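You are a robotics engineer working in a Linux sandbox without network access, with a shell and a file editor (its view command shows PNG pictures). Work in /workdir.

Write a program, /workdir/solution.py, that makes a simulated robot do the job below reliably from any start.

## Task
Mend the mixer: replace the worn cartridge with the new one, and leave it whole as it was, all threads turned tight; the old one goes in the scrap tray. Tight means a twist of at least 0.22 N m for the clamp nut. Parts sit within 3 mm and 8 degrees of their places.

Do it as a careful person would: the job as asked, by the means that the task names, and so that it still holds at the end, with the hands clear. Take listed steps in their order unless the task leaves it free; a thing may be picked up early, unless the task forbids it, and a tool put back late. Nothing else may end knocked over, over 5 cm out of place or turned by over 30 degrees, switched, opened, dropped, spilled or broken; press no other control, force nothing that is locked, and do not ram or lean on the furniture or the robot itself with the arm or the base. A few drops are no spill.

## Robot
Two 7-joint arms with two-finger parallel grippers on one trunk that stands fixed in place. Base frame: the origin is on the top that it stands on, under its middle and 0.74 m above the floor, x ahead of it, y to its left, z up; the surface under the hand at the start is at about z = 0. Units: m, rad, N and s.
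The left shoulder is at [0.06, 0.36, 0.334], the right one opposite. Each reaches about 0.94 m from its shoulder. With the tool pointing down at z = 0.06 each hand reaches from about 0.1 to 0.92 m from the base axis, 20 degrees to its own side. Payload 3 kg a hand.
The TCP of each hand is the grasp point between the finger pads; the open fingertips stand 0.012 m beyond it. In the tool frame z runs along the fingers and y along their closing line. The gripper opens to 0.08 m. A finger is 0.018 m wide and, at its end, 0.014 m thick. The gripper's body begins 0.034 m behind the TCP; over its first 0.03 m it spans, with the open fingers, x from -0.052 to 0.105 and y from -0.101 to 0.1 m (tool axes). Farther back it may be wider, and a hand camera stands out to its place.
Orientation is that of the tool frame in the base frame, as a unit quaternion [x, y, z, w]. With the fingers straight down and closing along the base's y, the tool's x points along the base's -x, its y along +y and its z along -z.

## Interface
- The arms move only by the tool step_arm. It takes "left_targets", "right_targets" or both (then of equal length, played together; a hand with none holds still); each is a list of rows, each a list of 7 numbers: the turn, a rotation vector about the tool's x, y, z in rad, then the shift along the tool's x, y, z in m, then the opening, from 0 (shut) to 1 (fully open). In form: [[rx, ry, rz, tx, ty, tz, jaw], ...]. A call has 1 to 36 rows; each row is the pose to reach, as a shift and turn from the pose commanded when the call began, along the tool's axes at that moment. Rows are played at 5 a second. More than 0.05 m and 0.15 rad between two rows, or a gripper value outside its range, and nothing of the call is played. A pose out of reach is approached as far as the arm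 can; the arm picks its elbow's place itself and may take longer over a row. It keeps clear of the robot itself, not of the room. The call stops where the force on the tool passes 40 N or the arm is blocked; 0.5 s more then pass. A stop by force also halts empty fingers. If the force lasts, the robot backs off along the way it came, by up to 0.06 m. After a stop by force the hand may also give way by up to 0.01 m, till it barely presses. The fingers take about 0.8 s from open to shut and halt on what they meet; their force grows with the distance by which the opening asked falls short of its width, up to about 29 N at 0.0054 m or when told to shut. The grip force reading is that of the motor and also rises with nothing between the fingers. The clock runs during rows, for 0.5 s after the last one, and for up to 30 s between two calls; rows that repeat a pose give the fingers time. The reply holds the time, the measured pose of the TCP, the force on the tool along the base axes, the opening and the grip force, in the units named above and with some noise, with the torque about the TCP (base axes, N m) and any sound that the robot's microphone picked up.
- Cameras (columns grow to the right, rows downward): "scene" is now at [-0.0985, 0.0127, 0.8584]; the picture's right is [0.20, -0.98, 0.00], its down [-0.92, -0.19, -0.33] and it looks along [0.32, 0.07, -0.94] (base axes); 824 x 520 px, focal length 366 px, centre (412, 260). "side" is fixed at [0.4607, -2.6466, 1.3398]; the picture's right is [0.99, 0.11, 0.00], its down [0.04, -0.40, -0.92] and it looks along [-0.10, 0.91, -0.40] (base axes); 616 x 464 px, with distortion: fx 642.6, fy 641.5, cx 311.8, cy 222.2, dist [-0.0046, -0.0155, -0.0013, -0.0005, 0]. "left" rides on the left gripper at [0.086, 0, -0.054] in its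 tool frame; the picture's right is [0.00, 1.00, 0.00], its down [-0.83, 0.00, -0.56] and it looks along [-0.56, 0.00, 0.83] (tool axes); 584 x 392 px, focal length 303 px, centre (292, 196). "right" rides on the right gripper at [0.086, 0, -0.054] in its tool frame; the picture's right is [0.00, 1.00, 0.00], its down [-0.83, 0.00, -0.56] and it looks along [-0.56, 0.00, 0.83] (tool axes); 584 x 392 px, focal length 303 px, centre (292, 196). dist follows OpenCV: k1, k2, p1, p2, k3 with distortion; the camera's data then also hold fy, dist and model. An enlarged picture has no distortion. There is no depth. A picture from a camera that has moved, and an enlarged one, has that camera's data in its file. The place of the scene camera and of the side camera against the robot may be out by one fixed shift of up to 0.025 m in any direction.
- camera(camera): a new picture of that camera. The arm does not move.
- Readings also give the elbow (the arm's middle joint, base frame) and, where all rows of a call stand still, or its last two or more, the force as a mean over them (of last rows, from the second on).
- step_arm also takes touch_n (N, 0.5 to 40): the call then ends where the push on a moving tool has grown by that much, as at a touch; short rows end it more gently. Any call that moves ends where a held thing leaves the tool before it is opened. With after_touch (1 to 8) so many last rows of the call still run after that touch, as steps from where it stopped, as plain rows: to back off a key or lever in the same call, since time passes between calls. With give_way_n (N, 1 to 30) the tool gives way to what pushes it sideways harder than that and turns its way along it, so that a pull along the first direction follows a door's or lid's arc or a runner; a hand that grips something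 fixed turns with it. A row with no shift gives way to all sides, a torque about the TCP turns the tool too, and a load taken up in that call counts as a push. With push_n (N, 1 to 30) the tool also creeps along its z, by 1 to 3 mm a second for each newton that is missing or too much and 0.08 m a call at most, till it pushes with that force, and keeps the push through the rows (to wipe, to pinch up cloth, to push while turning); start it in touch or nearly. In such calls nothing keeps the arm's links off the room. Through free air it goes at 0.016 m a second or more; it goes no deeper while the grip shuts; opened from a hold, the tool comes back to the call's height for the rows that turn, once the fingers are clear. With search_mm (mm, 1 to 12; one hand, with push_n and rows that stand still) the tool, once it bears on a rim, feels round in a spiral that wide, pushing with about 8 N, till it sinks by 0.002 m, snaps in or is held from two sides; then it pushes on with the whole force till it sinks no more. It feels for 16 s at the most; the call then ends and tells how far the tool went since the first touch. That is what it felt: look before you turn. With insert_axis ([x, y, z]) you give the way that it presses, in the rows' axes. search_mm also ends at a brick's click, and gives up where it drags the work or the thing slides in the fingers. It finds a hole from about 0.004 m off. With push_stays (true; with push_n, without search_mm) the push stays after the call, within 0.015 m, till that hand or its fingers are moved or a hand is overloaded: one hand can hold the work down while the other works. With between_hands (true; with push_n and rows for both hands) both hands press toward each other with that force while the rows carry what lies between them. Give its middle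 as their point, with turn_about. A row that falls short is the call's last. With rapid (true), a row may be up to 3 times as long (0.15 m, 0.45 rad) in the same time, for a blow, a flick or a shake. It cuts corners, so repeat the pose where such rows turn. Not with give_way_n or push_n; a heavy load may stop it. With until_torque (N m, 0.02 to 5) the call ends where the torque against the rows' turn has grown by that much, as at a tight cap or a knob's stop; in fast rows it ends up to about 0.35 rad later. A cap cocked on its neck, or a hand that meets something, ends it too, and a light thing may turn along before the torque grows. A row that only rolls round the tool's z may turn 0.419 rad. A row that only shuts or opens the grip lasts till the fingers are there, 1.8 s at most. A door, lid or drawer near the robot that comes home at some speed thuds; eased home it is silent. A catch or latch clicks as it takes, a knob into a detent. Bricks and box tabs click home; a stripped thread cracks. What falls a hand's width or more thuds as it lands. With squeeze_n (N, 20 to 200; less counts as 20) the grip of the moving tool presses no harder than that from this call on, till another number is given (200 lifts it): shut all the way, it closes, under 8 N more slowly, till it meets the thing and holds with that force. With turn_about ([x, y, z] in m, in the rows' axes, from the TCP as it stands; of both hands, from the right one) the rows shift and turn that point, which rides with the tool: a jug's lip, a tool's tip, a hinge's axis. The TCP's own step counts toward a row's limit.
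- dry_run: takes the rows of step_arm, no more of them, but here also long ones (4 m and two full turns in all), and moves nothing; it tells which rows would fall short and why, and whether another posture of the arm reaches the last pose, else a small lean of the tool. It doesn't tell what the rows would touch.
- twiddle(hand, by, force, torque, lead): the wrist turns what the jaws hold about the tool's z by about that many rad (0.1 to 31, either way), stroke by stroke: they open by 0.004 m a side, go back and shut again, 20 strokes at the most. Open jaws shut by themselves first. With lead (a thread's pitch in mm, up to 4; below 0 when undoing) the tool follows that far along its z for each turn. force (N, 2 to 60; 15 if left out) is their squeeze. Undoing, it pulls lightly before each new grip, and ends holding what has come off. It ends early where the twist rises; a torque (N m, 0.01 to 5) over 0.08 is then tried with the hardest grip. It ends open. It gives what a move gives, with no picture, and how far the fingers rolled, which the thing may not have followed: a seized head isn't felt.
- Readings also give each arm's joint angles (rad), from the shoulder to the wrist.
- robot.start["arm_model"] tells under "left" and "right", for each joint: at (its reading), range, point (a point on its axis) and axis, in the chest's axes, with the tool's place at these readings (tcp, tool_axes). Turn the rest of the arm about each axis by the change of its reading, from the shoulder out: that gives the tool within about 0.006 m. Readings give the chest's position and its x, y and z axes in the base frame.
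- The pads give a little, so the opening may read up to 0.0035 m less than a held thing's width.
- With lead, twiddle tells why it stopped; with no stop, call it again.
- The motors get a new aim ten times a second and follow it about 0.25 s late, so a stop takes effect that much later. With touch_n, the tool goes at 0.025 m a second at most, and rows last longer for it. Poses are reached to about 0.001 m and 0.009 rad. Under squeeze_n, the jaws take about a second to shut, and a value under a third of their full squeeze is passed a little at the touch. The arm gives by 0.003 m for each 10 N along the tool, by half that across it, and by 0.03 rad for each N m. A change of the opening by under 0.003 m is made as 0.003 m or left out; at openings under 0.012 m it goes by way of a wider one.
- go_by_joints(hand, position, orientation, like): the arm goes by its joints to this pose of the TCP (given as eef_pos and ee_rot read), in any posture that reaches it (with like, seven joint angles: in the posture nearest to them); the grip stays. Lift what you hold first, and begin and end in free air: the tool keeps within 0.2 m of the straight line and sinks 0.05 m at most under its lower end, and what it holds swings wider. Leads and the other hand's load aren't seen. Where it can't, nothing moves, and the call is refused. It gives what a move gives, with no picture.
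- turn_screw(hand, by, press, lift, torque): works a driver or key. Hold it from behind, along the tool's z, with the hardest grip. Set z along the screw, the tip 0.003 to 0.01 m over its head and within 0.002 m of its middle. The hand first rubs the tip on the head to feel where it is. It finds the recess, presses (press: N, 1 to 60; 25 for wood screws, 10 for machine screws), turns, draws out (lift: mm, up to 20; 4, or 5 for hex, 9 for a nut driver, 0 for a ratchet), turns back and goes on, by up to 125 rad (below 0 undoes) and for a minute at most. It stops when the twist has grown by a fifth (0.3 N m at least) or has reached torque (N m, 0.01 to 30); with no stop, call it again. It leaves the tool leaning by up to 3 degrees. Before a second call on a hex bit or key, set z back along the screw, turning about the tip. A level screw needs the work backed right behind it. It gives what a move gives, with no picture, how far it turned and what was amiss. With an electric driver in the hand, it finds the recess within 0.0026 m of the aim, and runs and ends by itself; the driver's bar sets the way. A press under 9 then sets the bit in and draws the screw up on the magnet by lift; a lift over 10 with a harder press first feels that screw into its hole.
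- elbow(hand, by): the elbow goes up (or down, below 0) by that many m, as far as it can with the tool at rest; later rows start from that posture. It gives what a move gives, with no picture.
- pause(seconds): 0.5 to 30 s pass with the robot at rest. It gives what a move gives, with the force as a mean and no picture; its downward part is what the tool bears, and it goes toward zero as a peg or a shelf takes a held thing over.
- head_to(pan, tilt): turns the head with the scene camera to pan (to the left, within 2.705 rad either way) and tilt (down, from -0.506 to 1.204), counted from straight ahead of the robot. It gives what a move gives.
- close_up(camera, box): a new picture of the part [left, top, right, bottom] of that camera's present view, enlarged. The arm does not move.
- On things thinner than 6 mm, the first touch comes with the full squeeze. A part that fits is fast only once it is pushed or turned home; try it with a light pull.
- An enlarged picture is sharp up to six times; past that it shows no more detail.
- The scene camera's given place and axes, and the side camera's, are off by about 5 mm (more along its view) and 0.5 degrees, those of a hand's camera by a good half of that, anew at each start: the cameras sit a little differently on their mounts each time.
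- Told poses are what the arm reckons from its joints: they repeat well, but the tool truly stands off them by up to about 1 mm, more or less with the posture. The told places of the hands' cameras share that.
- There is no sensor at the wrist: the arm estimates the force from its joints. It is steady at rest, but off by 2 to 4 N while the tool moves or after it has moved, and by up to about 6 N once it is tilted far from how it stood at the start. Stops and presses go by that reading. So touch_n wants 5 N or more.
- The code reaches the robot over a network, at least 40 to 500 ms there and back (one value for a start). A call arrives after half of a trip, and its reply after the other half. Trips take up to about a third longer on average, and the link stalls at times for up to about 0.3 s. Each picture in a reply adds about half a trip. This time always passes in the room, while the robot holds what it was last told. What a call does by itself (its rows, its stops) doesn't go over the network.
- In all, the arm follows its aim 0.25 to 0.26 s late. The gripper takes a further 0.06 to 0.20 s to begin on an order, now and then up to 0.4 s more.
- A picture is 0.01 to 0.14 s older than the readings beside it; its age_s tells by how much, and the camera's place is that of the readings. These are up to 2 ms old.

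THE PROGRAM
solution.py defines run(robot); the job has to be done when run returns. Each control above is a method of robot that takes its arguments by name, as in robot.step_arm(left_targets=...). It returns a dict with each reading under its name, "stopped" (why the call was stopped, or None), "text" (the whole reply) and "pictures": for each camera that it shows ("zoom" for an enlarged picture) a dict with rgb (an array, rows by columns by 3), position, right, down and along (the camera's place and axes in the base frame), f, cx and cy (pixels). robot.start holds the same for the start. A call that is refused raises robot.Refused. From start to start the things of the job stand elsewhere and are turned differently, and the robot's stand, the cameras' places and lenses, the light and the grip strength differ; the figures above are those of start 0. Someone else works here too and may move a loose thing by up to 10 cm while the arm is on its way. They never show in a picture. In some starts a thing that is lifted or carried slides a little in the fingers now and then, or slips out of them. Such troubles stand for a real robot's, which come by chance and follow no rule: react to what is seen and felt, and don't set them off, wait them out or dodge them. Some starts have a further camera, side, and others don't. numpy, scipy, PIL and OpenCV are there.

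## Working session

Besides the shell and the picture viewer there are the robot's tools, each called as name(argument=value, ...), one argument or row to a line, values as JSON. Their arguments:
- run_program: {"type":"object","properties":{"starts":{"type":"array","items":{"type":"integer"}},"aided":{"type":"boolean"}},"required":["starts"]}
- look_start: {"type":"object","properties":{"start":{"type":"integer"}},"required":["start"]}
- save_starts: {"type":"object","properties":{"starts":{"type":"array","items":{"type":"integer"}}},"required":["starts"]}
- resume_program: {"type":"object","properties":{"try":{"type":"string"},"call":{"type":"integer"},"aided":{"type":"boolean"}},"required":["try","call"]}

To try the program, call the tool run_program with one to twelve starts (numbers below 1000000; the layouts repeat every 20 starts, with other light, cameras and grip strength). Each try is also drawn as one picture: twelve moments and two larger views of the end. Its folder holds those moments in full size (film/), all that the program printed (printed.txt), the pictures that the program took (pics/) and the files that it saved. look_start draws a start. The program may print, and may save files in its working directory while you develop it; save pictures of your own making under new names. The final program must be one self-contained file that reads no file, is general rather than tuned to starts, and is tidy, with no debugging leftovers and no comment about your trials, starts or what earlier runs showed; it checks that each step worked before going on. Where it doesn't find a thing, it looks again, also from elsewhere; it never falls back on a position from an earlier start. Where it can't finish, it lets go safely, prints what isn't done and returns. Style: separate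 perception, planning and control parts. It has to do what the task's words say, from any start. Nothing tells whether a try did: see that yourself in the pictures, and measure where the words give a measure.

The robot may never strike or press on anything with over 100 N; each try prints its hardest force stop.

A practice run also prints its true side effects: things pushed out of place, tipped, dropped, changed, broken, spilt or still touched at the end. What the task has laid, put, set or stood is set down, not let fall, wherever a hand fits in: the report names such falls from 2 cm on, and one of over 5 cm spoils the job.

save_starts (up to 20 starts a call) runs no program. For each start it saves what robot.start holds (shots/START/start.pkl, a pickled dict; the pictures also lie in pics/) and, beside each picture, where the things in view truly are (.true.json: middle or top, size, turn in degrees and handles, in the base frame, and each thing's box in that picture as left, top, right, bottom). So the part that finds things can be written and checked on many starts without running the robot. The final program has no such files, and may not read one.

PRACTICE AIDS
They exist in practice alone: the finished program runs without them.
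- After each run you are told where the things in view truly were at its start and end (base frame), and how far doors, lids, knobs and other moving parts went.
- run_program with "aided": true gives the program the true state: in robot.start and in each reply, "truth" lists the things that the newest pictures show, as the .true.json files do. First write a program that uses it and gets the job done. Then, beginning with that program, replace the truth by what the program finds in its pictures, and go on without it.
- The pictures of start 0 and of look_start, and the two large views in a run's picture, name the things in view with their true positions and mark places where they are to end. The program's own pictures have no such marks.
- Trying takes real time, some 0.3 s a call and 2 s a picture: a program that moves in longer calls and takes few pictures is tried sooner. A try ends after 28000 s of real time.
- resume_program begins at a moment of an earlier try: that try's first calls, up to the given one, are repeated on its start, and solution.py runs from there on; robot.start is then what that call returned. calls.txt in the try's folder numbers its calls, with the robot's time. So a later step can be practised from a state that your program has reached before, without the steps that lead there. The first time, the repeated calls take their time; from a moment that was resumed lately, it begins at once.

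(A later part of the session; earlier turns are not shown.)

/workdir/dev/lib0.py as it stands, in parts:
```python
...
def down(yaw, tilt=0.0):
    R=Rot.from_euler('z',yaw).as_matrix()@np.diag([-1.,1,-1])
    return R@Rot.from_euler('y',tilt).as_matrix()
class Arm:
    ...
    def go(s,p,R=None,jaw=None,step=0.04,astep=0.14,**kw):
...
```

View /workdir/runs/002_start0/pics/001_zoom.png

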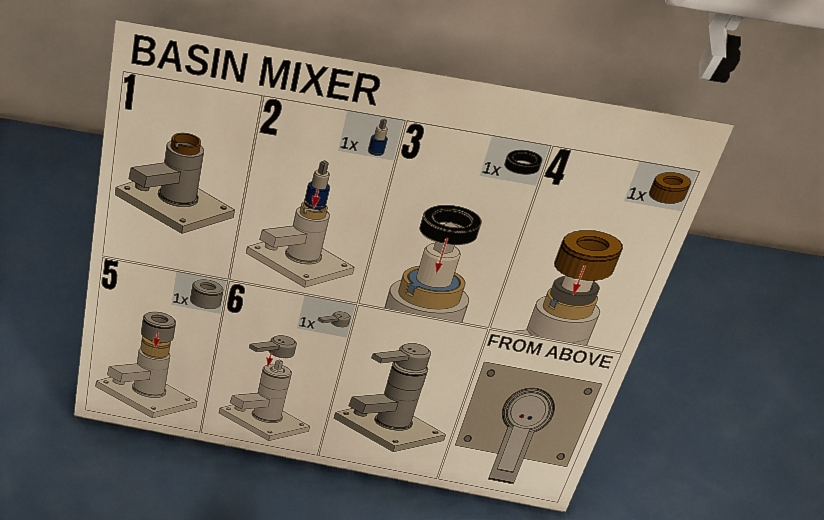

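View /workdir/runs/002_start0/pics/005_left.png

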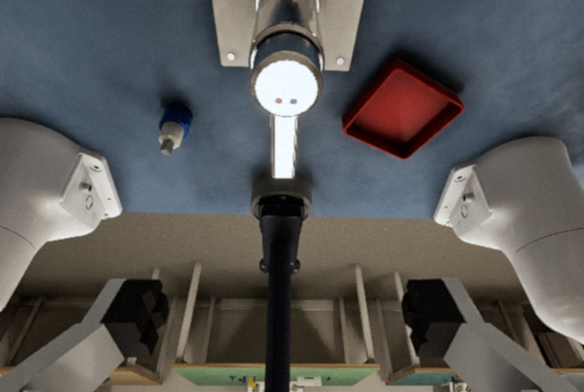

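View /workdir/runs/002_start0/pics/007_zoom.png

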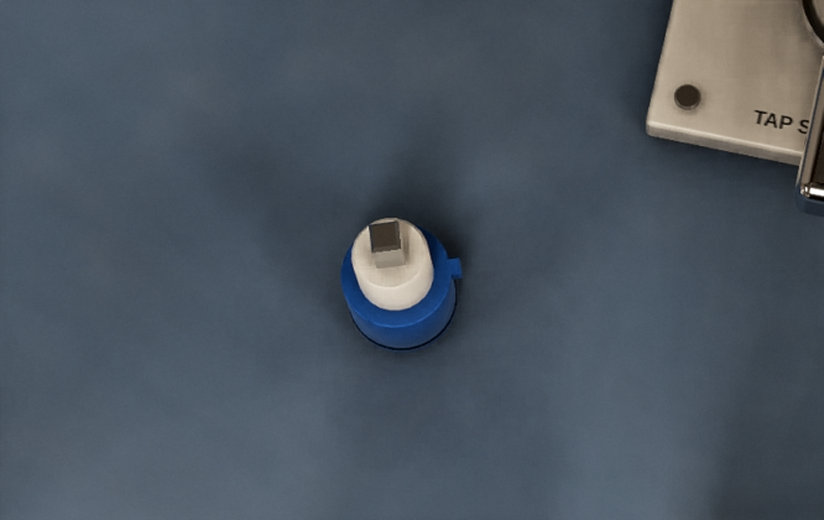

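View /workdir/runs/002_start0/film.png

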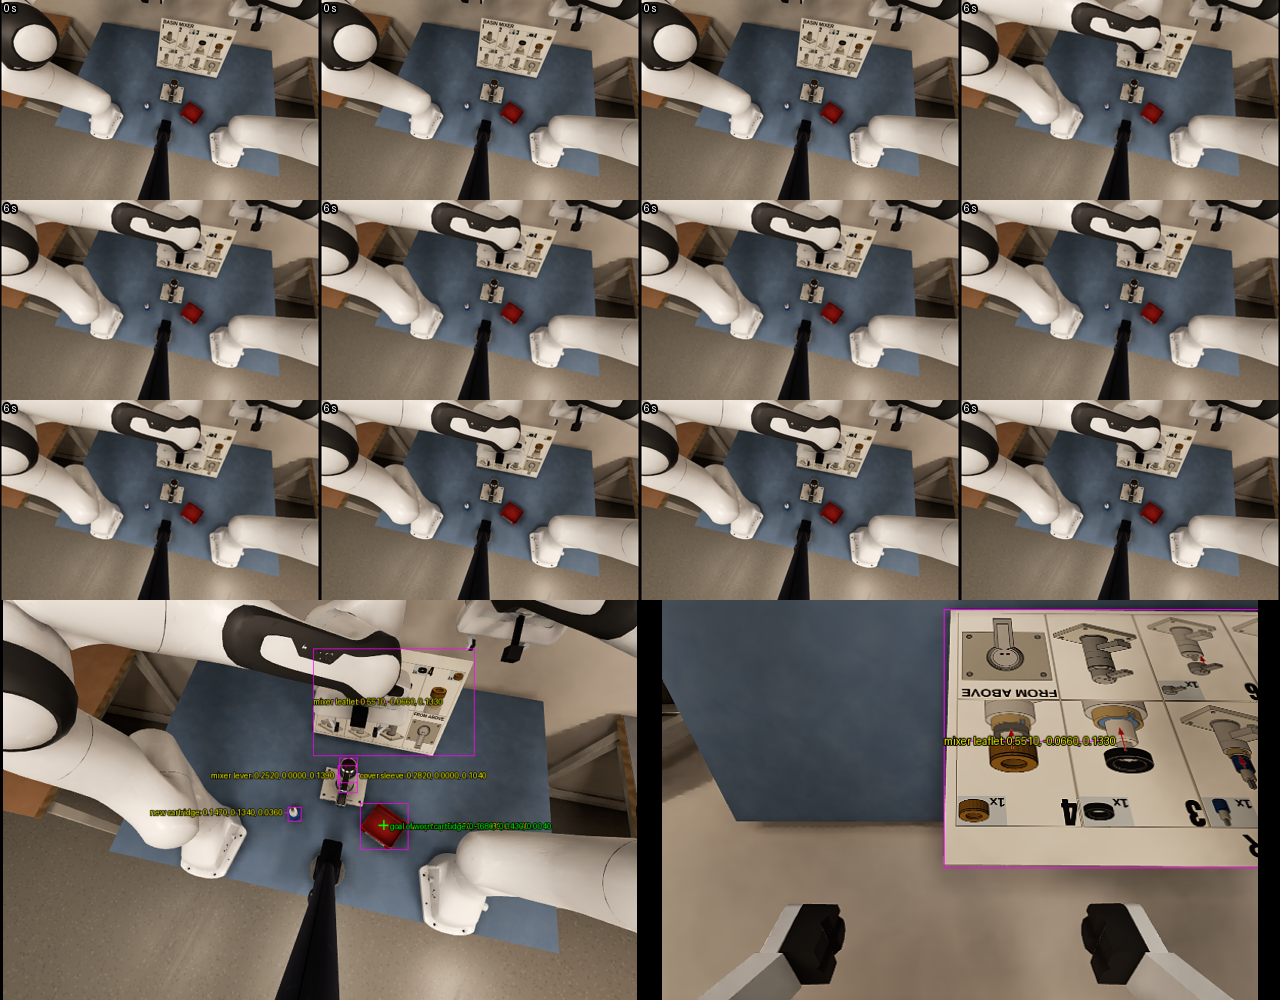

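```bash
cd /workdir; cat > dev/e1.py <<'E'
def run(robot):
    for b in ([412,60,492,115],[495,70,600,150],[405,120,490,190],[485,135,575,200]):
        robot.close_up(camera='scene',box=b)
    L=Arm(robot,'left')
    r=L.go([0.33,0.03,0.36],down(-1.57))
    r=L.go([0.282,0.06,0.17],down(-1.57,0.3))
    print(r['text'])
    r=robot.camera(camera='left')
    robot.close_up(camera='left',box=[150,50,450,300])
    r=L.go([0.147,0.134,0.13],down(-1.57,0.0))
    print(r['text'])
    r=robot.camera(camera='left')
    robot.close_up(camera='left',box=[200,50,400,200])
E
cat dev/lib0.py dev/e1.py > solution.py
```

```text
(no output)
```

run_program(
  starts=[0],
  aided=true,
)

```text
start 0: the program ran to its end; ended at 8 s after 11 calls; force stops 0; side effects: none; picture: runs/003_start0/film.png
truly, at the start (base frame, m): new cartridge middle [0.147, 0.134, 0.036], turned 20.0 degrees; cover sleeve middle [0.282, 0.0, 0.104], turned -90.0 degrees; mixer lever middle [0.252, 0.0, 0.139], turned -90.0 degrees; scrap tray top [0.168, -0.143, 0.004], turned -115.0 degrees; mixer leaflet middle [0.551, -0.066, 0.133], turned -91.0 degrees
truly, at the end (base frame, m): new cartridge middle [0.147, 0.134, 0.036], turned 20.0 degrees; cover sleeve middle [0.282, 0.0, 0.104], turned -90.0 degrees; mixer lever middle [0.252, 0.0, 0.139], turned -90.0 degrees; scrap tray top [0.168, -0.143, 0.004], turned -115.0 degrees; scrap tray middle [0.168, -0.143, 0.014], turned -115.0 degrees; mixer leaflet middle [0.551, -0.066, 0.133], turned -91.0 degrees
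time_s: 5.0
left_eef_pos: [0.2817, 0.0603, 0.1695]
left_ee_rot: [0.699, 0.699, 0.107, -0.105]
left_contact_force: [-0.4, 1.4, 0.7]
left_wrist_torque: [-0.05, -0.12, 0.19]
left_opening: 0.08
left_finger_force: 0.1
left_joint angles: [0.623, -0.11, 0.375, 2.63, -0.164, 0.871, -0.457]
left_elbow: [0.076, 0.311, 0.6571]
right_eef_pos: [0.5218, -0.2626, 0.3774]
right_ee_rot: [0.0, 1.0, 0.0, 0.0]
right_contact_force: [0.3, 0.0, -0.5]
right_wrist_torque: [0.01, 0.0, -0.01]
right_opening: 0.08
right_finger_force: 0.0
right_joint angles: [0.105, -0.26, 0.096, 2.236, 0.026, 1.166, 0.185]
right_elbow: [0.057, -0.352, 0.6609]
left joints allow a turn about the tool's z of: [3.142, -3.316]
chest position: [-0.0001, -0.0001, 0.3341]
chest axes: [[1.0, 0.0, 0.0], [0.0, 1.0, 0.0], [0.0, 0.0, 1.0]]
head pan, tilt: [0.204, 1.234]
time_s: 8.2
left_eef_pos: [0.1621, 0.1267, 0.1339]
left_ee_rot: [0.707, 0.707, 0.012, -0.012]
left_contact_force: [1.3, -1.0, 0.9]
left_wrist_torque: [0.17, 0.12, 0.07]
left_opening: 0.08
left_finger_force: 0.0
left_joint angles: [0.199, -1.365, 1.475, 3.033, 1.422, 1.384, -1.257]
left_elbow: [-0.2579, 0.3401, 0.4071]
left hand out of reach, approached as far as the arm can: row 4 (row 4: joint 4 at its end (1 is at the shoulder); short by 0.017 m and 0.035 rad)
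right_eef_pos: [0.5218, -0.2626, 0.3774]
right_ee_rot: [0.0, 1.0, 0.0, 0.0]
right_contact_force: [0.5, 1.3, -0.1]
right_wrist_torque: [-0.14, -0.05, -0.05]
right_opening: 0.08
right_finger_force: 0.0
right_joint angles: [0.105, -0.26, 0.096, 2.236, 0.028, 1.166, 0.185]
right_elbow: [0.057, -0.352, 0.6609]
left joints allow a turn about the tool's z of: [2.269, -3.316]
chest position: [-0.0001, -0.0001, 0.3341]
chest axes: [[1.0, 0.0, 0.0], [0.0, 1.0, 0.0], [0.0, 0.0, 1.0]]
head pan, tilt: [0.204, 1.234]
```

```bash
cd /workdir; cat > dev/mont.py <<'E'
import sys,glob
from PIL import Image, ImageDraw
def mont(files,out,cols=2,w=640,labels=None):
    ims=[Image.open(f).convert('RGB') if isinstance(f,str) else Image.fromarray(f) for f in files]
    ims=[i.resize((w,int(i.height*w/i.width)),Image.LANCZOS) for i in ims]
    h=max(i.height for i in ims); rows=(len(ims)+cols-1)//cols
    M=Image.new('RGB',(w*cols,h*rows))
    for k,i in enumerate(ims):
        t=labels[k] if labels else (files[k].split('/')[-1] if isinstance(files[k],str) else str(k))
        ImageDraw.Draw(i).text((3,3),t,fill=(255,255,0))
        M.paste(i,(k%cols*w,k//cols*h))
    M.save(out)
if __name__=='__main__':
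    mont(sys.argv[4:],sys.argv[1],int(sys.argv[2]),int(sys.argv[3]))
E
ls runs/003_start0/pics | grep png; cd runs/003_start0/pics; python3 ../../../dev/mont.py /tmp/a.png 2 700 00[1-4]_zoom.png; python3 ../../../dev/mont.py /tmp/b.png 2 640 $(ls *.png | tail -4)
```

```text
000_left.png
000_right.png
000_scene.png
000_side.png
001_zoom.png
002_zoom.png
003_zoom.png
004_zoom.png
007_left.png
008_zoom.png
011_left.png
012_zoom.png
```

View /tmp/a.png

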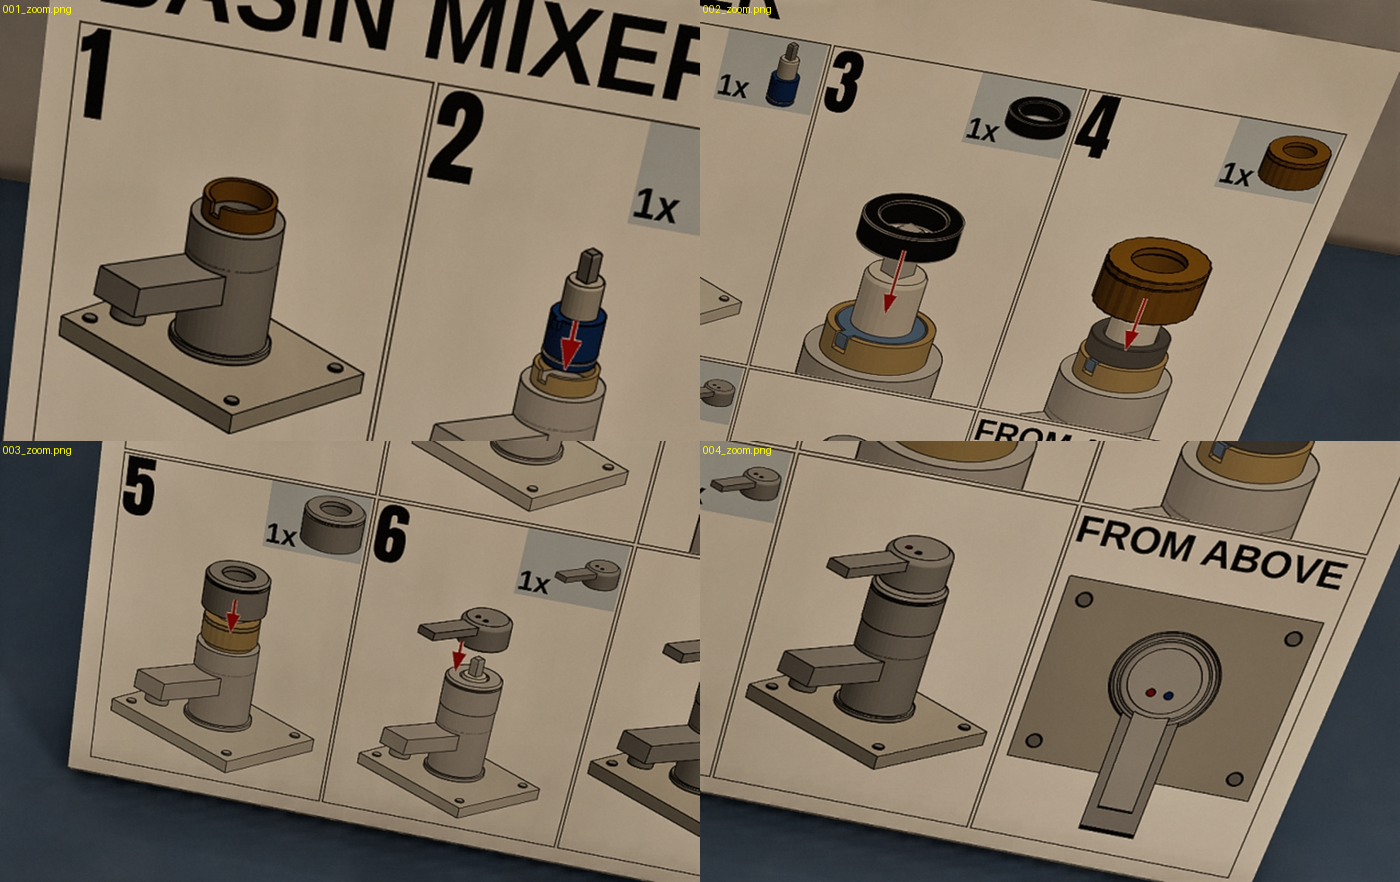

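View /tmp/b.png

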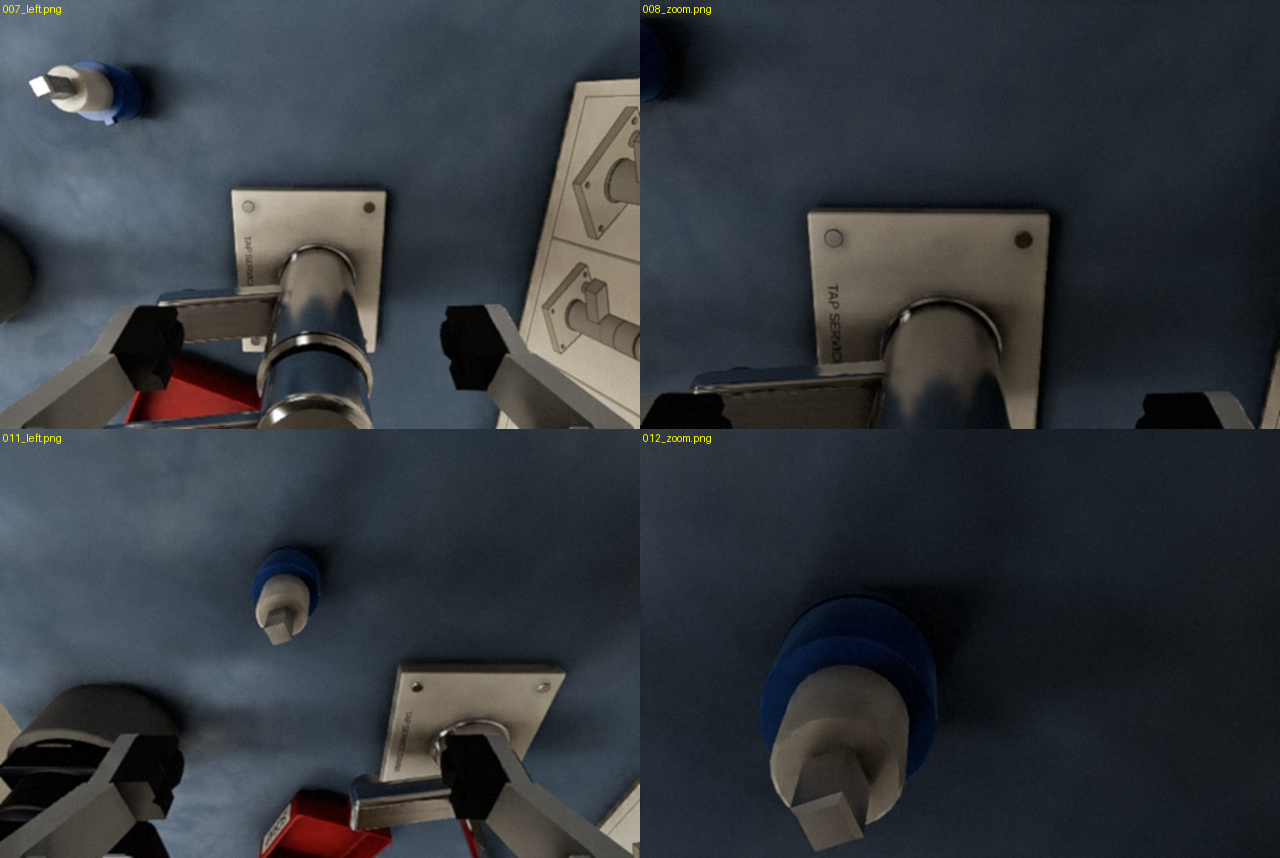

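```bash
cd /workdir; cat >> dev/lib0.py <<'E'
SKIP=('left_eef','left_ee_','left_con','left_wri','left_open','left_finger','left_joint ','left_elb','right_eef','right_ee_','right_con','right_wri','right_open','right_finger','right_joint ','right_elb','chest','head pan','time_s')
def show(tag,r,h='right'):
    print(f"[{tag}] t={r.get('time_s')} p={r.get(h+'_eef_pos')} q={r.get(h+'_ee_rot')} F={r.get(h+'_contact_force')} T={r.get(h+'_wrist_torque')} o={r.get(h+'_opening')} g={r.get(h+'_finger_force')} stop={r['stopped']}")
    for l in r['text'].split('\n'):
        if not l.startswith(SKIP) and 'allow a turn' not in l: print('     |',l)
def truth(r):
    for t in r.get('truth',[]):
        if 'leaflet' not in t['name'] and 'tray' not in t['name']: print('     T',{k:v for k,v in t.items() if k!='box'})
def snap(robot,h,box=None):
    r=robot.camera(camera=h); truth(r)
    if box: robot.close_up(camera=h,box=box)
E
cat > dev/e1.py <<'E'
def run(robot):
    A=Arm(robot,'right'); M=np.array([0.282,0.0])
    show('over',A.go([0.35,-0.15,0.35],down(0)))
    show('over',A.go([*M,0.20],down(0)))
    snap(robot,'right',[170,100,420,330])
    show('at',A.go([*M,0.140]))
    snap(robot,'right')
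    show('grip',A.go(A.p,jaw=0))
    for i in range(6):
        show('pull',A.go(A.p+[0,0,0.004]))
    show('up',A.go([*M,0.20]))
    snap(robot,'right',[170,100,420,390])
    show('aside',A.go([0.33,-0.16,0.20]))
    show('low',A.go([0.33,-0.16,0.03]))
    show('touch',A.go([0.33,-0.16,0.005],touch_n=5))
    snap(robot,'right')
    show('open',A.go(A.p,jaw=1))
    show('up',A.go([0.33,-0.16,0.08]))
    snap(robot,'right')
    show('up',A.go([0.33,-0.16,0.20]))
    show('over',A.go([*M,0.17]))
    snap(robot,'right',[170,100,420,330])
    show('at',A.go([*M,0.106]))
    show('grip',A.go(A.p,jaw=0))
    for i in range(4):
        show('pull',A.go(A.p+[0,0,0.002]))
    snap(robot,'right')
E
cat dev/lib0.py dev/e1.py > solution.py
```

```text
(no output)
```

run_program(
  starts=[0],
  aided=true,
)

```text
start 0: the program ran to its end; ended at 28 s after 34 calls; force stops 0; side effects: mx dome is still touched; picture: runs/004_start0/film.png
truly, at the start (base frame, m): new cartridge middle [0.147, 0.134, 0.036], turned 20.0 degrees; cover sleeve middle [0.282, 0.0, 0.104], turned -90.0 degrees; mixer lever middle [0.252, 0.0, 0.139], turned -90.0 degrees; scrap tray top [0.168, -0.143, 0.004], turned -115.0 degrees; mixer leaflet middle [0.551, -0.066, 0.133], turned -91.0 degrees
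truly, at the end (base frame, m): new cartridge middle [0.147, 0.134, 0.036], turned 20.0 degrees; pressure ring middle [0.282, 0.0, 0.105], turned -90.0 degrees; clamp nut middle [0.282, 0.0, 0.103], turned -90.0 degrees; cover sleeve middle [0.282, 0.0, 0.112], turned -90.0 degrees; mixer lever middle [0.3, -0.16, 0.016], turned -90.0 degrees; worn cartridge middle [0.28, 0.0, 0.104], turned -90.0 degrees; scrap tray top [0.168, -0.143, 0.004], turned -115.0 degrees; scrap tray middle [0.168, -0.143, 0.014], turned -115.0 degrees; mixer leaflet middle [0.551, -0.066, 0.133], turned -91.0 degrees
147, 0.134, 0.036], 'size': [0.035, 0.038, 0.072], 'yaw': 20.0, 'tilt': 0, 'foot_top_z': [0.0, 0.072]}
     T {'name': 'clamp nut', 'centre': [0.282, 0.0, 0.103], 'size': [0.048, 0.048, 0.022], 'yaw': -90.0, 'tilt': 0, 'foot_top_z': [0.092, 0.114]}
     T {'name': 'cover sleeve', 'centre': [0.282, 0.0, 0.104], 'size': [0.054, 0.054, 0.032], 'yaw': -90.0, 'tilt': 0, 'foot_top_z': [0.088, 0.12]}
     T {'name': 'mixer lever', 'centre': [0.3, -0.16, 0.016], 'size': [0.048, 0.107, 0.032], 'yaw': -90.0, 'tilt': 0, 'foot_top_z': [0.0, 0.032]}
     T {'name': 'worn cartridge', 'centre': [0.28, 0.0, 0.104], 'size': [0.035, 0.038, 0.072], 'yaw': -90.0, 'tilt': 0, 'foot_top_z': [0.068, 0.14]}
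[at] t=22.8 p=[0.2826, 0.0006, 0.1062] q=[-0.001, 1.0, -0.001, 0.0] F=[0.0, 0.0, 0.8] T=[-0.07, 0.0, 0.01] o=0.08 g=0.0 stop=None
[grip] t=24.5 p=[0.2826, -0.0002, 0.1063] q=[0.0, 1.0, -0.001, 0.0] F=[0.0, -0.5, 0.3] T=[-0.07, 0.0, -0.01] o=0.0537 g=29.1 stop=None
     | left_mean force: [-0.17, -1.04, -0.87]
     | right_mean force: [-0.01, -0.68, 0.5]
[pull] t=25.2 p=[0.2826, -0.0002, 0.1063] q=[0.0, 1.0, -0.001, 0.0] F=[1.6, 2.3, -7.4] T=[-0.04, -0.03, -0.02] o=0.0537 g=28.8 stop=None
[pull] t=26.0 p=[0.2825, -0.0002, 0.1103] q=[0.0, 1.0, -0.002, 0.0] F=[-0.3, -0.1, -2.3] T=[-0.07, 0.0, 0.0] o=0.0537 g=29.5 stop=None
     | heard: pop
[pull] t=26.8 p=[0.2825, -0.0001, 0.1122] q=[0.0, 1.0, -0.002, 0.0] F=[-0.6, -0.1, -2.5] T=[-0.05, -0.03, -0.03] o=0.0537 g=28.8 stop=None
[pull] t=27.5 p=[0.2825, -0.0002, 0.1142] q=[0.0, 1.0, -0.002, 0.0] F=[-0.5, 0.3, -2.2] T=[-0.13, -0.02, -0.03] o=0.0537 g=28.4 stop=None
     T {'name': 'new cartridge', 'centre': [0.147, 0.134, 0.036], 'size': [0.035, 0.038, 0.072], 'yaw': 20.0, 'tilt': 0, 'foot_top_z': [0.0, 0.072]}
     T {'name': 'pressure ring', 'centre': [0.282, 0.0, 0.105], 'size': [0.037, 0.037, 0.01], 'yaw': -90.0, 'tilt': 0, 'foot_top_z': [0.1, 0.11]}
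     T {'name': 'clamp nut', 'centre': [0.282, 0.0, 0.103], 'size': [0.048, 0.048, 0.022], 'yaw': -90.0, 'tilt': 0, 'foot_top_z': [0.092, 0.114]}
     T {'name': 'cover sleeve', 'centre': [0.282, 0.0, 0.112], 'size': [0.054, 0.054, 0.032], 'yaw': -90.0, 'tilt': 0, 'foot_top_z': [0.096, 0.128]}
     T {'name': 'mixer lever', 'centre': [0.3, -0.16, 0.016], 'size': [0.048, 0.107, 0.032], 'yaw': -90.0, 'tilt': 0, 'foot_top_z': [0.0, 0.032]}
     T {'name': 'worn cartridge', 'centre': [0.28, 0.0, 0.104], 'size': [0.035, 0.038, 0.072], 'yaw': -90.0, 'tilt': 0, 'foot_top_z': [0.068, 0.14]}
```

```bash
cd /workdir; grep -v "   T " runs/004_start0/printed.txt | head -28; cd runs/004_start0/pics; ls *.png; python3 ../../../dev/mont.py /tmp/a.png 3 520 $(ls *.png | tail -n +5 | head -9)
```

```text
[over] t=1.8 p=[0.3495, -0.1501, 0.3502] q=[0.0, 1.0, -0.001, 0.002] F=[1.4, 0.6, 0.3] T=[0.01, 0.1, -0.03] o=0.08 g=0.0 stop=None
[over] t=3.5 p=[0.2809, -0.0003, 0.2006] q=[0.001, 1.0, -0.002, 0.0] F=[0.7, 1.3, 1.0] T=[-0.13, -0.02, 0.07] o=0.08 g=0.2 stop=None
[at] t=4.7 p=[0.2811, -0.0002, 0.1405] q=[0.0, 1.0, -0.001, -0.001] F=[-0.4, 1.3, -1.6] T=[-0.19, 0.03, 0.13] o=0.08 g=0.1 stop=None
[grip] t=6.4 p=[0.2821, 0.0, 0.1407] q=[0.0, 1.0, 0.0, 0.0] F=[-0.5, 1.6, -1.8] T=[-0.24, 0.01, 0.11] o=0.048 g=29.2 stop=None
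     | left_mean force: [-0.31, -0.11, -0.41]
     | right_mean force: [-0.58, 1.44, -1.83]
[pull] t=7.2 p=[0.2821, 0.0, 0.1407] q=[0.0, 1.0, 0.0, 0.0] F=[2.8, 5.9, -14.2] T=[-0.19, -0.05, 0.1] o=0.048 g=28.9 stop=None
[pull] t=8.0 p=[0.2817, -0.0003, 0.1483] q=[0.0, 1.0, 0.0, 0.0] F=[1.2, 2.5, -3.9] T=[-0.37, 0.03, -0.06] o=0.048 g=29.0 stop=None
     | heard: pop
[pull] t=8.7 p=[0.2817, -0.0006, 0.1525] q=[0.0, 1.0, 0.0, 0.0] F=[0.4, 2.7, -3.5] T=[-0.42, -0.02, -0.04] o=0.048 g=29.5 stop=None
[pull] t=9.5 p=[0.2817, -0.0002, 0.1561] q=[0.0, 1.0, 0.0, 0.0] F=[0.5, 2.8, -2.7] T=[-0.42, 0.09, -0.06] o=0.048 g=28.7 stop=None
[pull] t=10.2 p=[0.2815, -0.0007, 0.1609] q=[0.0, 1.0, -0.001, 0.0] F=[0.6, 2.3, -1.9] T=[-0.34, 0.06, -0.08] o=0.048 g=29.4 stop=None
[pull] t=11.0 p=[0.2817, -0.0005, 0.1644] q=[0.0, 1.0, 0.0, 0.0] F=[0.1, 2.5, -2.4] T=[-0.32, -0.03, -0.08] o=0.048 g=28.9 stop=None
[up] t=11.7 p=[0.2822, -0.0005, 0.2006] q=[0.0, 1.0, 0.0, -0.001] F=[-0.7, 2.4, -2.2] T=[-0.3, -0.02, -0.13] o=0.048 g=28.2 stop=None
[aside] t=13.5 p=[0.3291, -0.16, 0.1999] q=[0.0, 1.0, 0.0, 0.0] F=[-1.6, 3.1, -1.6] T=[-0.27, -0.15, -0.04] o=0.048 g=28.6 stop=None
[low] t=15.1 p=[0.3299, -0.1598, 0.0302] q=[0.0, 1.0, 0.0, 0.0] F=[-0.5, 1.3, -1.8] T=[-0.32, 0.02, 0.1] o=0.048 g=28.5 stop=None
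STOP stopped in row 1 (right hand): the force on the tool changed by as much as was asked; the commanded pose now lies on the row's line, as far along as the tool got
[touch] t=16.6 p=[0.3295, -0.1603, 0.0171] q=[0.0, 1.0, 0.0, 0.0] F=[1.3, 0.1, 0.2] T=[-0.01, 0.05, 0.11] o=0.048 g=28.9 stop=stopped in row 1 (right hand): the force on the tool changed by as much as was asked; the commanded pose now lies on the row's line, as far along as the tool got
     | stopped in row 1 (right hand): the force on the tool changed by as much as was asked; the commanded pose now lies on the row's line, as far along as the tool got
[open] t=17.8 p=[0.3296, -0.1604, 0.017] q=[0.0, 1.0, 0.0, 0.0] F=[1.0, -0.1, 0.6] T=[0.01, 0.08, 0.12] o=0.08 g=0.1 stop=None
     | left_mean force: [-0.13, -0.39, 0.12]
     | right_mean force: [0.88, -0.08, 0.61]
[up] t=18.8 p=[0.3301, -0.1602, 0.0794] q=[0.0, 1.0, 0.0, -0.001] F=[-1.1, 2.1, -0.5] T=[-0.27, -0.01, 0.03] o=0.08 g=0.0 stop=None
[up] t=20.1 p=[0.3304, -0.1601, 0.2005] q=[0.0, 1.0, 0.001, 0.001] F=[0.1, 1.3, 0.0] T=[-0.07, 0.06, -0.19] o=0.08 g=0.1 stop=None
[over] t=21.7 p=[0.282, 0.0005, 0.1705] q=[0.0, 1.0, -0.002, 0.0] F=[-0.1, 1.0, -1.8] T=[-0.19, -0.06, -0.05] o=0.08 g=0.0 stop=None
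[at] t=22.8 p=[0.2826, 0.0006, 0.1062] q=[-0.001, 1.0, -0.001, 0.0] F=[0.0, 0.0, 0.8] T=[-0.07, 0.0, 0.01] o=0.08 g=0.0 stop=None
[grip] t=24.5 p=[0.2826, -0.0002, 0.1063] q=[0.0, 1.0, -0.001, 0.0] F=[0.0, -0.5, 0.3] T=[-0.07, 0.0, -0.01] o=0.0537 g=29.1 stop=None
     | left_mean force: [-0.17, -1.04, -0.87]
000_left.png
000_right.png
000_scene.png
000_side.png
003_right.png
004_zoom.png
006_right.png
017_right.png
018_zoom.png
022_right.png
026_right.png
029_right.png
030_zoom.png
038_right.png
```

View /tmp/a.png

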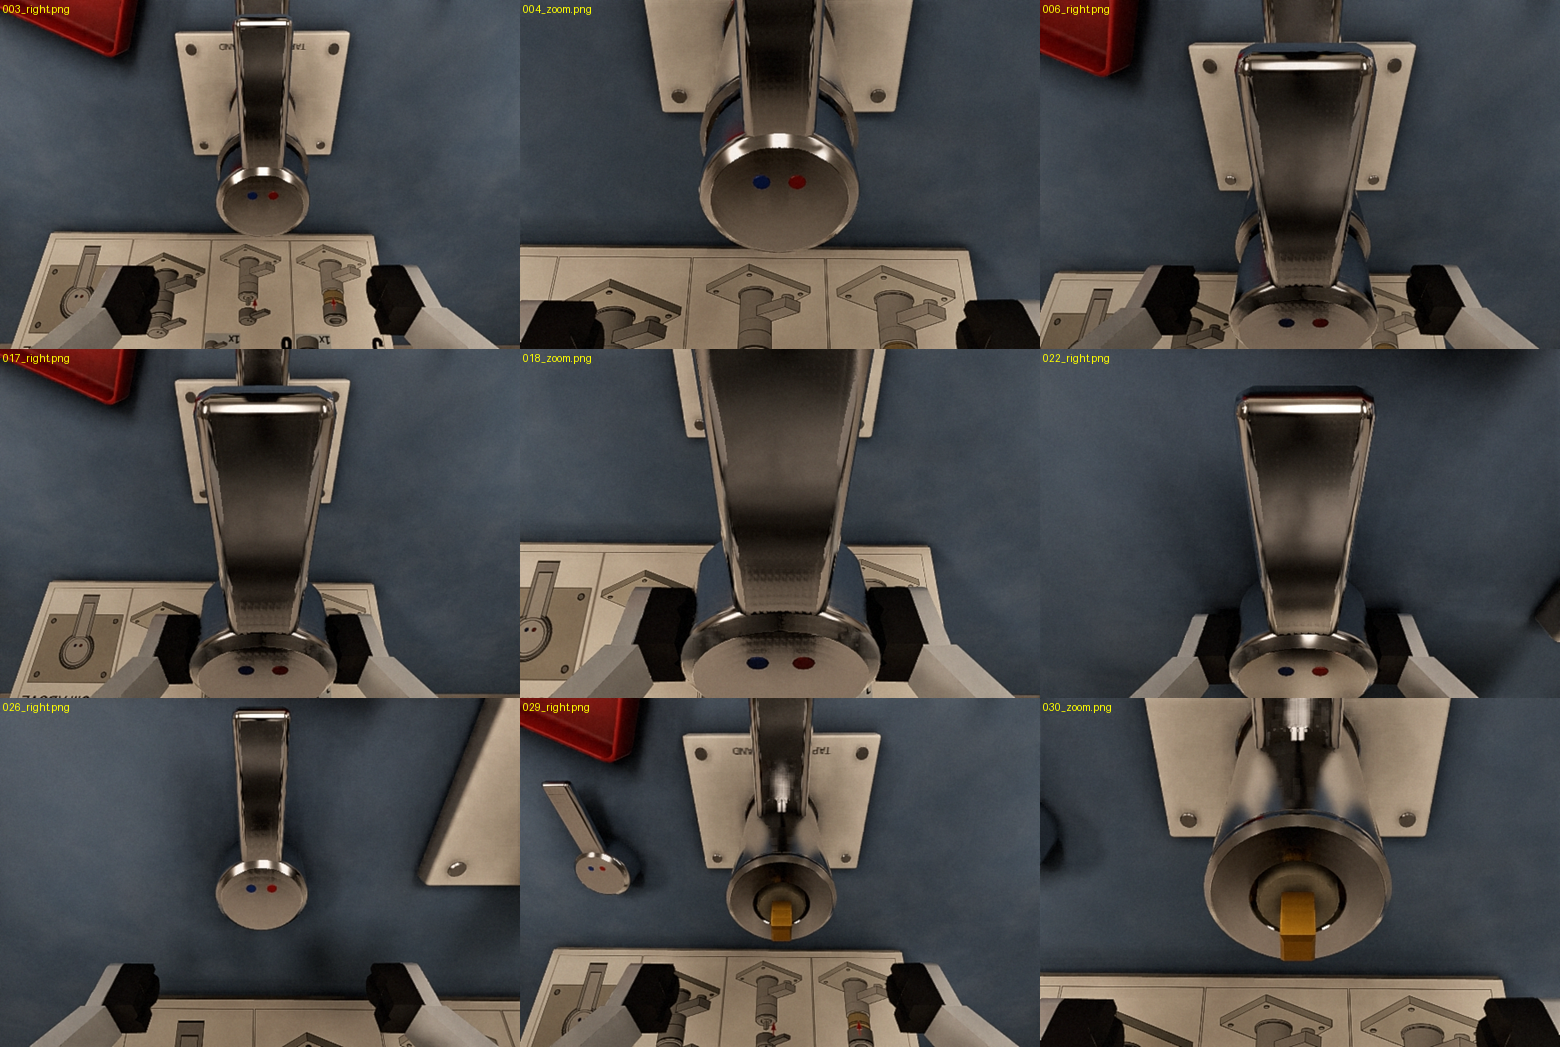

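```bash
cd /workdir; cat > dev/e1.py <<'E'
def run(robot):
    A=Arm(robot,'right'); M=np.array([0.282,0.0]); A.jaw=0
    show('up',A.go([*M,0.17]))
    snap(robot,'right',[170,150,420,390])
    S=[0.36,0.14]
    A.go([*S,0.17]);A.go([*S,0.028])
    show('touch',A.go([*S,0.005],touch_n=5))
    A.go(A.p,jaw=1)
    A.go([*S,0.08])
    snap(robot,'right',[170,100,420,330])
    A.go([*S,0.17])
    A.go([*M,0.17])
    snap(robot,'right',[170,100,420,330])
    show('at',A.go([*M,0.106]))
    r=robot.twiddle(hand='right',by=-20,force=40,lead=-1.5)
    show('tw',r)
    snap(robot,'right')
E
cat dev/lib0.py dev/e1.py > solution.py
```

```text
(no output)
```

resume_program(
  try="004_start0",
  call=34,
  aided=true,
)

```text
start 0: the program ran to its end; ended at 107 s after 17 calls; force stops 0; side effects: none; picture: runs/005_start0/film.png
truly, at the start (base frame, m): new cartridge middle [0.147, 0.134, 0.036], turned 20.0 degrees; cover sleeve middle [0.282, 0.0, 0.104], turned -90.0 degrees; mixer lever middle [0.252, 0.0, 0.139], turned -90.0 degrees; scrap tray top [0.168, -0.143, 0.004], turned -115.0 degrees; mixer leaflet middle [0.551, -0.066, 0.133], turned -91.0 degrees
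truly, at the end (base frame, m): new cartridge middle [0.147, 0.134, 0.036], turned 20.0 degrees; pressure ring middle [0.282, 0.0, 0.105], turned -90.0 degrees; clamp nut middle [0.282, 0.0, 0.107], turned -160.0 degrees; cover sleeve middle [0.36, 0.141, 0.016], turned -90.0 degrees; mixer lever middle [0.3, -0.16, 0.016], turned -90.0 degrees; worn cartridge middle [0.28, 0.0, 0.104], turned -90.0 degrees; scrap tray top [0.168, -0.143, 0.004], turned -115.0 degrees; scrap tray middle [0.168, -0.143, 0.014], turned -115.0 degrees; mixer leaflet middle [0.551, -0.066, 0.133], turned -91.0 degrees
t_top_z': [0.0, 0.032]}
     T {'name': 'mixer lever', 'centre': [0.3, -0.16, 0.016], 'size': [0.048, 0.107, 0.032], 'yaw': -90.0, 'tilt': 0, 'foot_top_z': [0.0, 0.032]}
     T {'name': 'worn cartridge', 'centre': [0.28, 0.0, 0.104], 'size': [0.035, 0.038, 0.072], 'yaw': -90.0, 'tilt': 0, 'foot_top_z': [0.068, 0.14]}
     T {'name': 'new cartridge', 'centre': [0.147, 0.134, 0.036], 'size': [0.035, 0.038, 0.072], 'yaw': 20.0, 'tilt': 0, 'foot_top_z': [0.0, 0.072]}
     T {'name': 'pressure ring', 'centre': [0.282, 0.0, 0.105], 'size': [0.037, 0.037, 0.01], 'yaw': -90.0, 'tilt': 0, 'foot_top_z': [0.1, 0.11]}
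     T {'name': 'clamp nut', 'centre': [0.282, 0.0, 0.103], 'size': [0.048, 0.048, 0.022], 'yaw': -90.0, 'tilt': 0, 'foot_top_z': [0.092, 0.114]}
     T {'name': 'cover sleeve', 'centre': [0.36, 0.141, 0.016], 'size': [0.054, 0.054, 0.032], 'yaw': -90.0, 'tilt': 0, 'foot_top_z': [0.0, 0.032]}
     T {'name': 'mixer lever', 'centre': [0.3, -0.16, 0.016], 'size': [0.048, 0.107, 0.032], 'yaw': -90.0, 'tilt': 0, 'foot_top_z': [0.0, 0.032]}
     T {'name': 'worn cartridge', 'centre': [0.28, 0.0, 0.104], 'size': [0.035, 0.038, 0.072], 'yaw': -90.0, 'tilt': 0, 'foot_top_z': [0.068, 0.14]}
[at] t=39.4 p=[0.2813, 0.0007, 0.1063] q=[-0.001, 1.0, 0.0, 0.0] F=[-1.3, 0.6, 1.1] T=[-0.04, -0.03, 0.12] o=0.08 g=0.1 stop=None
[tw] t=106.9 p=[0.2821, -0.0005, 0.1114] q=[0.573, 0.82, 0.004, -0.003] F=[-0.8, -0.2, -0.2] T=[-0.13, -0.15, 0.03] o=0.0717 g=0.1 stop=None
     | left_mean force: [-0.17, -0.84, 1.02]
     | right_mean force: [-0.79, -0.25, -0.22]
     | fingers rolled: -17.628
     | strokes: 6
     T {'name': 'new cartridge', 'centre': [0.147, 0.134, 0.036], 'size': [0.035, 0.038, 0.072], 'yaw': 20.0, 'tilt': 0, 'foot_top_z': [0.0, 0.072]}
     T {'name': 'pressure ring', 'centre': [0.282, 0.0, 0.105], 'size': [0.037, 0.037, 0.01], 'yaw': -90.0, 'tilt': 0, 'foot_top_z': [0.1, 0.11]}
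     T {'name': 'clamp nut', 'centre': [0.282, 0.0, 0.107], 'size': [0.048, 0.048, 0.022], 'yaw': -160.0, 'tilt': 0, 'foot_top_z': [0.096, 0.118]}
     T {'name': 'cover sleeve', 'centre': [0.36, 0.141, 0.016], 'size': [0.054, 0.054, 0.032], 'yaw': -90.0, 'tilt': 0, 'foot_top_z': [0.0, 0.032]}
     T {'name': 'mixer lever', 'centre': [0.3, -0.16, 0.016], 'size': [0.048, 0.107, 0.032], 'yaw': -90.0, 'tilt': 0, 'foot_top_z': [0.0, 0.032]}
     T {'name': 'worn cartridge', 'centre': [0.28, 0.0, 0.104], 'size': [0.035, 0.038, 0.072], 'yaw': -90.0, 'tilt': 0, 'foot_top_z': [0.068, 0.14]}
```

```bash
cd /workdir; grep -v "   T " runs/005_start0/printed.txt | head -8 | cut -c1-200; tail -5 runs/005_start0/calls.txt; cd runs/005_start0/pics; ls *.png; python3 ../../../dev/mont.py /tmp/a.png 3 520 $(ls *.png | tail -n 7)
```

```text
[up] t=28.6 p=[0.2822, -0.0, 0.1706] q=[0.0, 1.0, -0.001, 0.0] F=[0.6, 0.6, -1.6] T=[-0.03, -0.01, -0.16] o=0.054 g=29.1 stop=None
STOP stopped in row 1 (right hand): the force on the tool changed by as much as was asked; the commanded pose now lies on the row's line, as far along as the tool got
[touch] t=33.2 p=[0.3605, 0.1404, 0.0178] q=[-0.001, 1.0, 0.001, 0.0] F=[-2.2, 1.7, -1.3] T=[-0.27, -0.19, 0.06] o=0.054 g=29.0 stop=stopped in row 1 (right hand): the force on the tool changed by as 
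     | stopped in row 1 (right hand): the force on the tool changed by as much as was asked; the commanded pose now lies on the row's line, as far along as the tool got
[at] t=39.4 p=[0.2813, 0.0007, 0.1063] q=[-0.001, 1.0, 0.0, 0.0] F=[-1.3, 0.6, 1.1] T=[-0.04, -0.03, 0.12] o=0.08 g=0.1 stop=None
[tw] t=106.9 p=[0.2821, -0.0005, 0.1114] q=[0.573, 0.82, 0.004, -0.003] F=[-0.8, -0.2, -0.2] T=[-0.13, -0.15, 0.03] o=0.0717 g=0.1 stop=None
     | left_mean force: [-0.17, -0.84, 1.02]
     | right_mean force: [-0.79, -0.25, -0.22]
47 38.3 s camera
48 38.4 s close_up
49 39.4 s step_arm
50 106.9 s twiddle
51 107.0 s camera
039_right.png
042_right.png
043_zoom.png
050_right.png
051_zoom.png
054_right.png
055_zoom.png
059_right.png
```

View /tmp/a.png

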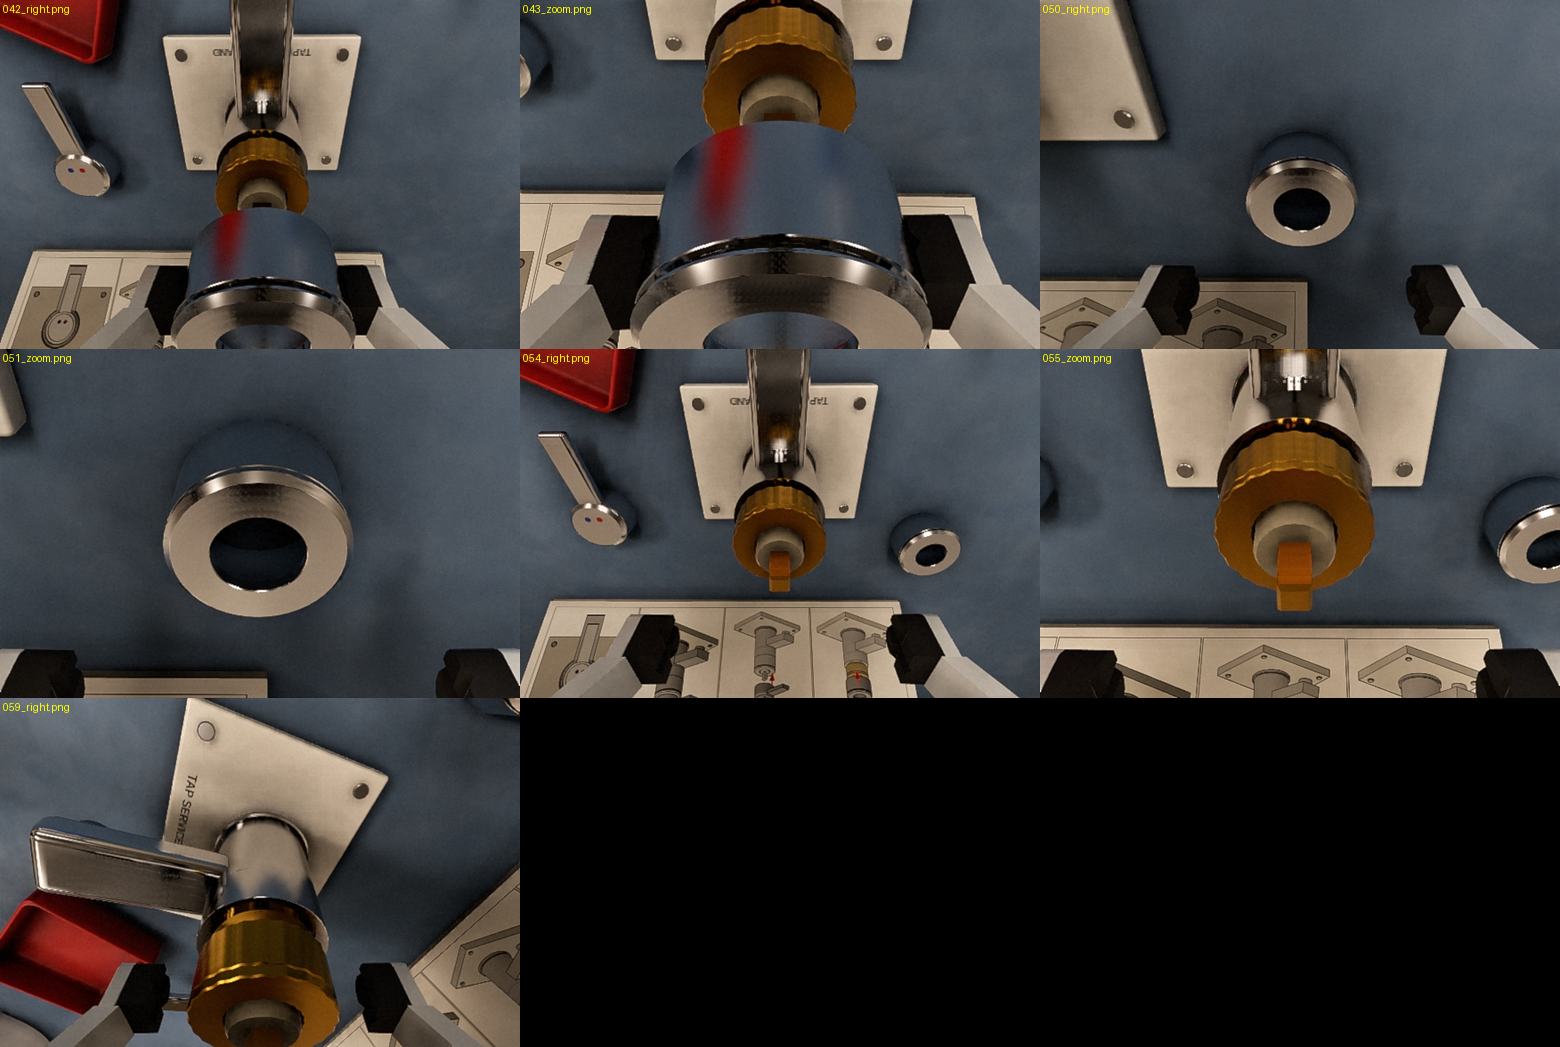

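```bash
cd /workdir; cat > dev/e1.py <<'E'
def run(robot):
    M=np.array([0.282,0.0])
    for i in range(3):
        r=robot.twiddle(hand='right',by=-15,force=30,lead=-1.5)
        show('tw',r)
        r2=robot.camera(camera='right'); print([t for t in r2['truth'] if 'nut' in t['name']])
        if r['right_finger_force']>5: break
E
cat dev/lib0.py dev/e1.py > solution.py
```

```text
(no output)
```

resume_program(
  try="005_start0",
  call=51,
  aided=true,
)

```text
start 0: the program ran to its end; ended at 125 s after 2 calls; force stops 0; side effects: mx nut is still touched; picture: runs/006_start0/film.png
truly, at the start (base frame, m): new cartridge middle [0.147, 0.134, 0.036], turned 20.0 degrees; cover sleeve middle [0.282, 0.0, 0.104], turned -90.0 degrees; mixer lever middle [0.252, 0.0, 0.139], turned -90.0 degrees; scrap tray top [0.168, -0.143, 0.004], turned -115.0 degrees; mixer leaflet middle [0.551, -0.066, 0.133], turned -91.0 degrees
truly, at the end (base frame, m): new cartridge middle [0.147, 0.134, 0.036], turned 20.0 degrees; clamp nut middle [0.282, 0.0, 0.113], turned 20.0 degrees; cover sleeve middle [0.36, 0.141, 0.016], turned -90.0 degrees; mixer lever middle [0.3, -0.16, 0.016], turned -90.0 degrees; worn cartridge middle [0.28, 0.0, 0.104], turned -90.0 degrees; scrap tray top [0.168, -0.143, 0.004], turned -115.0 degrees; scrap tray middle [0.168, -0.143, 0.014], turned -115.0 degrees; mixer leaflet middle [0.551, -0.066, 0.133], turned -91.0 degrees
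[tw] t=124.5 p=[0.2819, -0.0002, 0.1176] q=[0.574, 0.819, 0.004, -0.003] F=[2.4, 1.6, -1.4] T=[-0.33, 0.17, 0.01] o=0.0478 g=29.1 stop=it has come off its thread and is still held
     | fingers rolled: -3.142
     | strokes: 2
     | stopped: it has come off its thread and is still held
[{'name': 'clamp nut', 'centre': [0.282, 0.0, 0.113], 'size': [0.048, 0.048, 0.022], 'yaw': 20.0, 'tilt': 1, 'foot_top_z': [0.102, 0.125]}]
```

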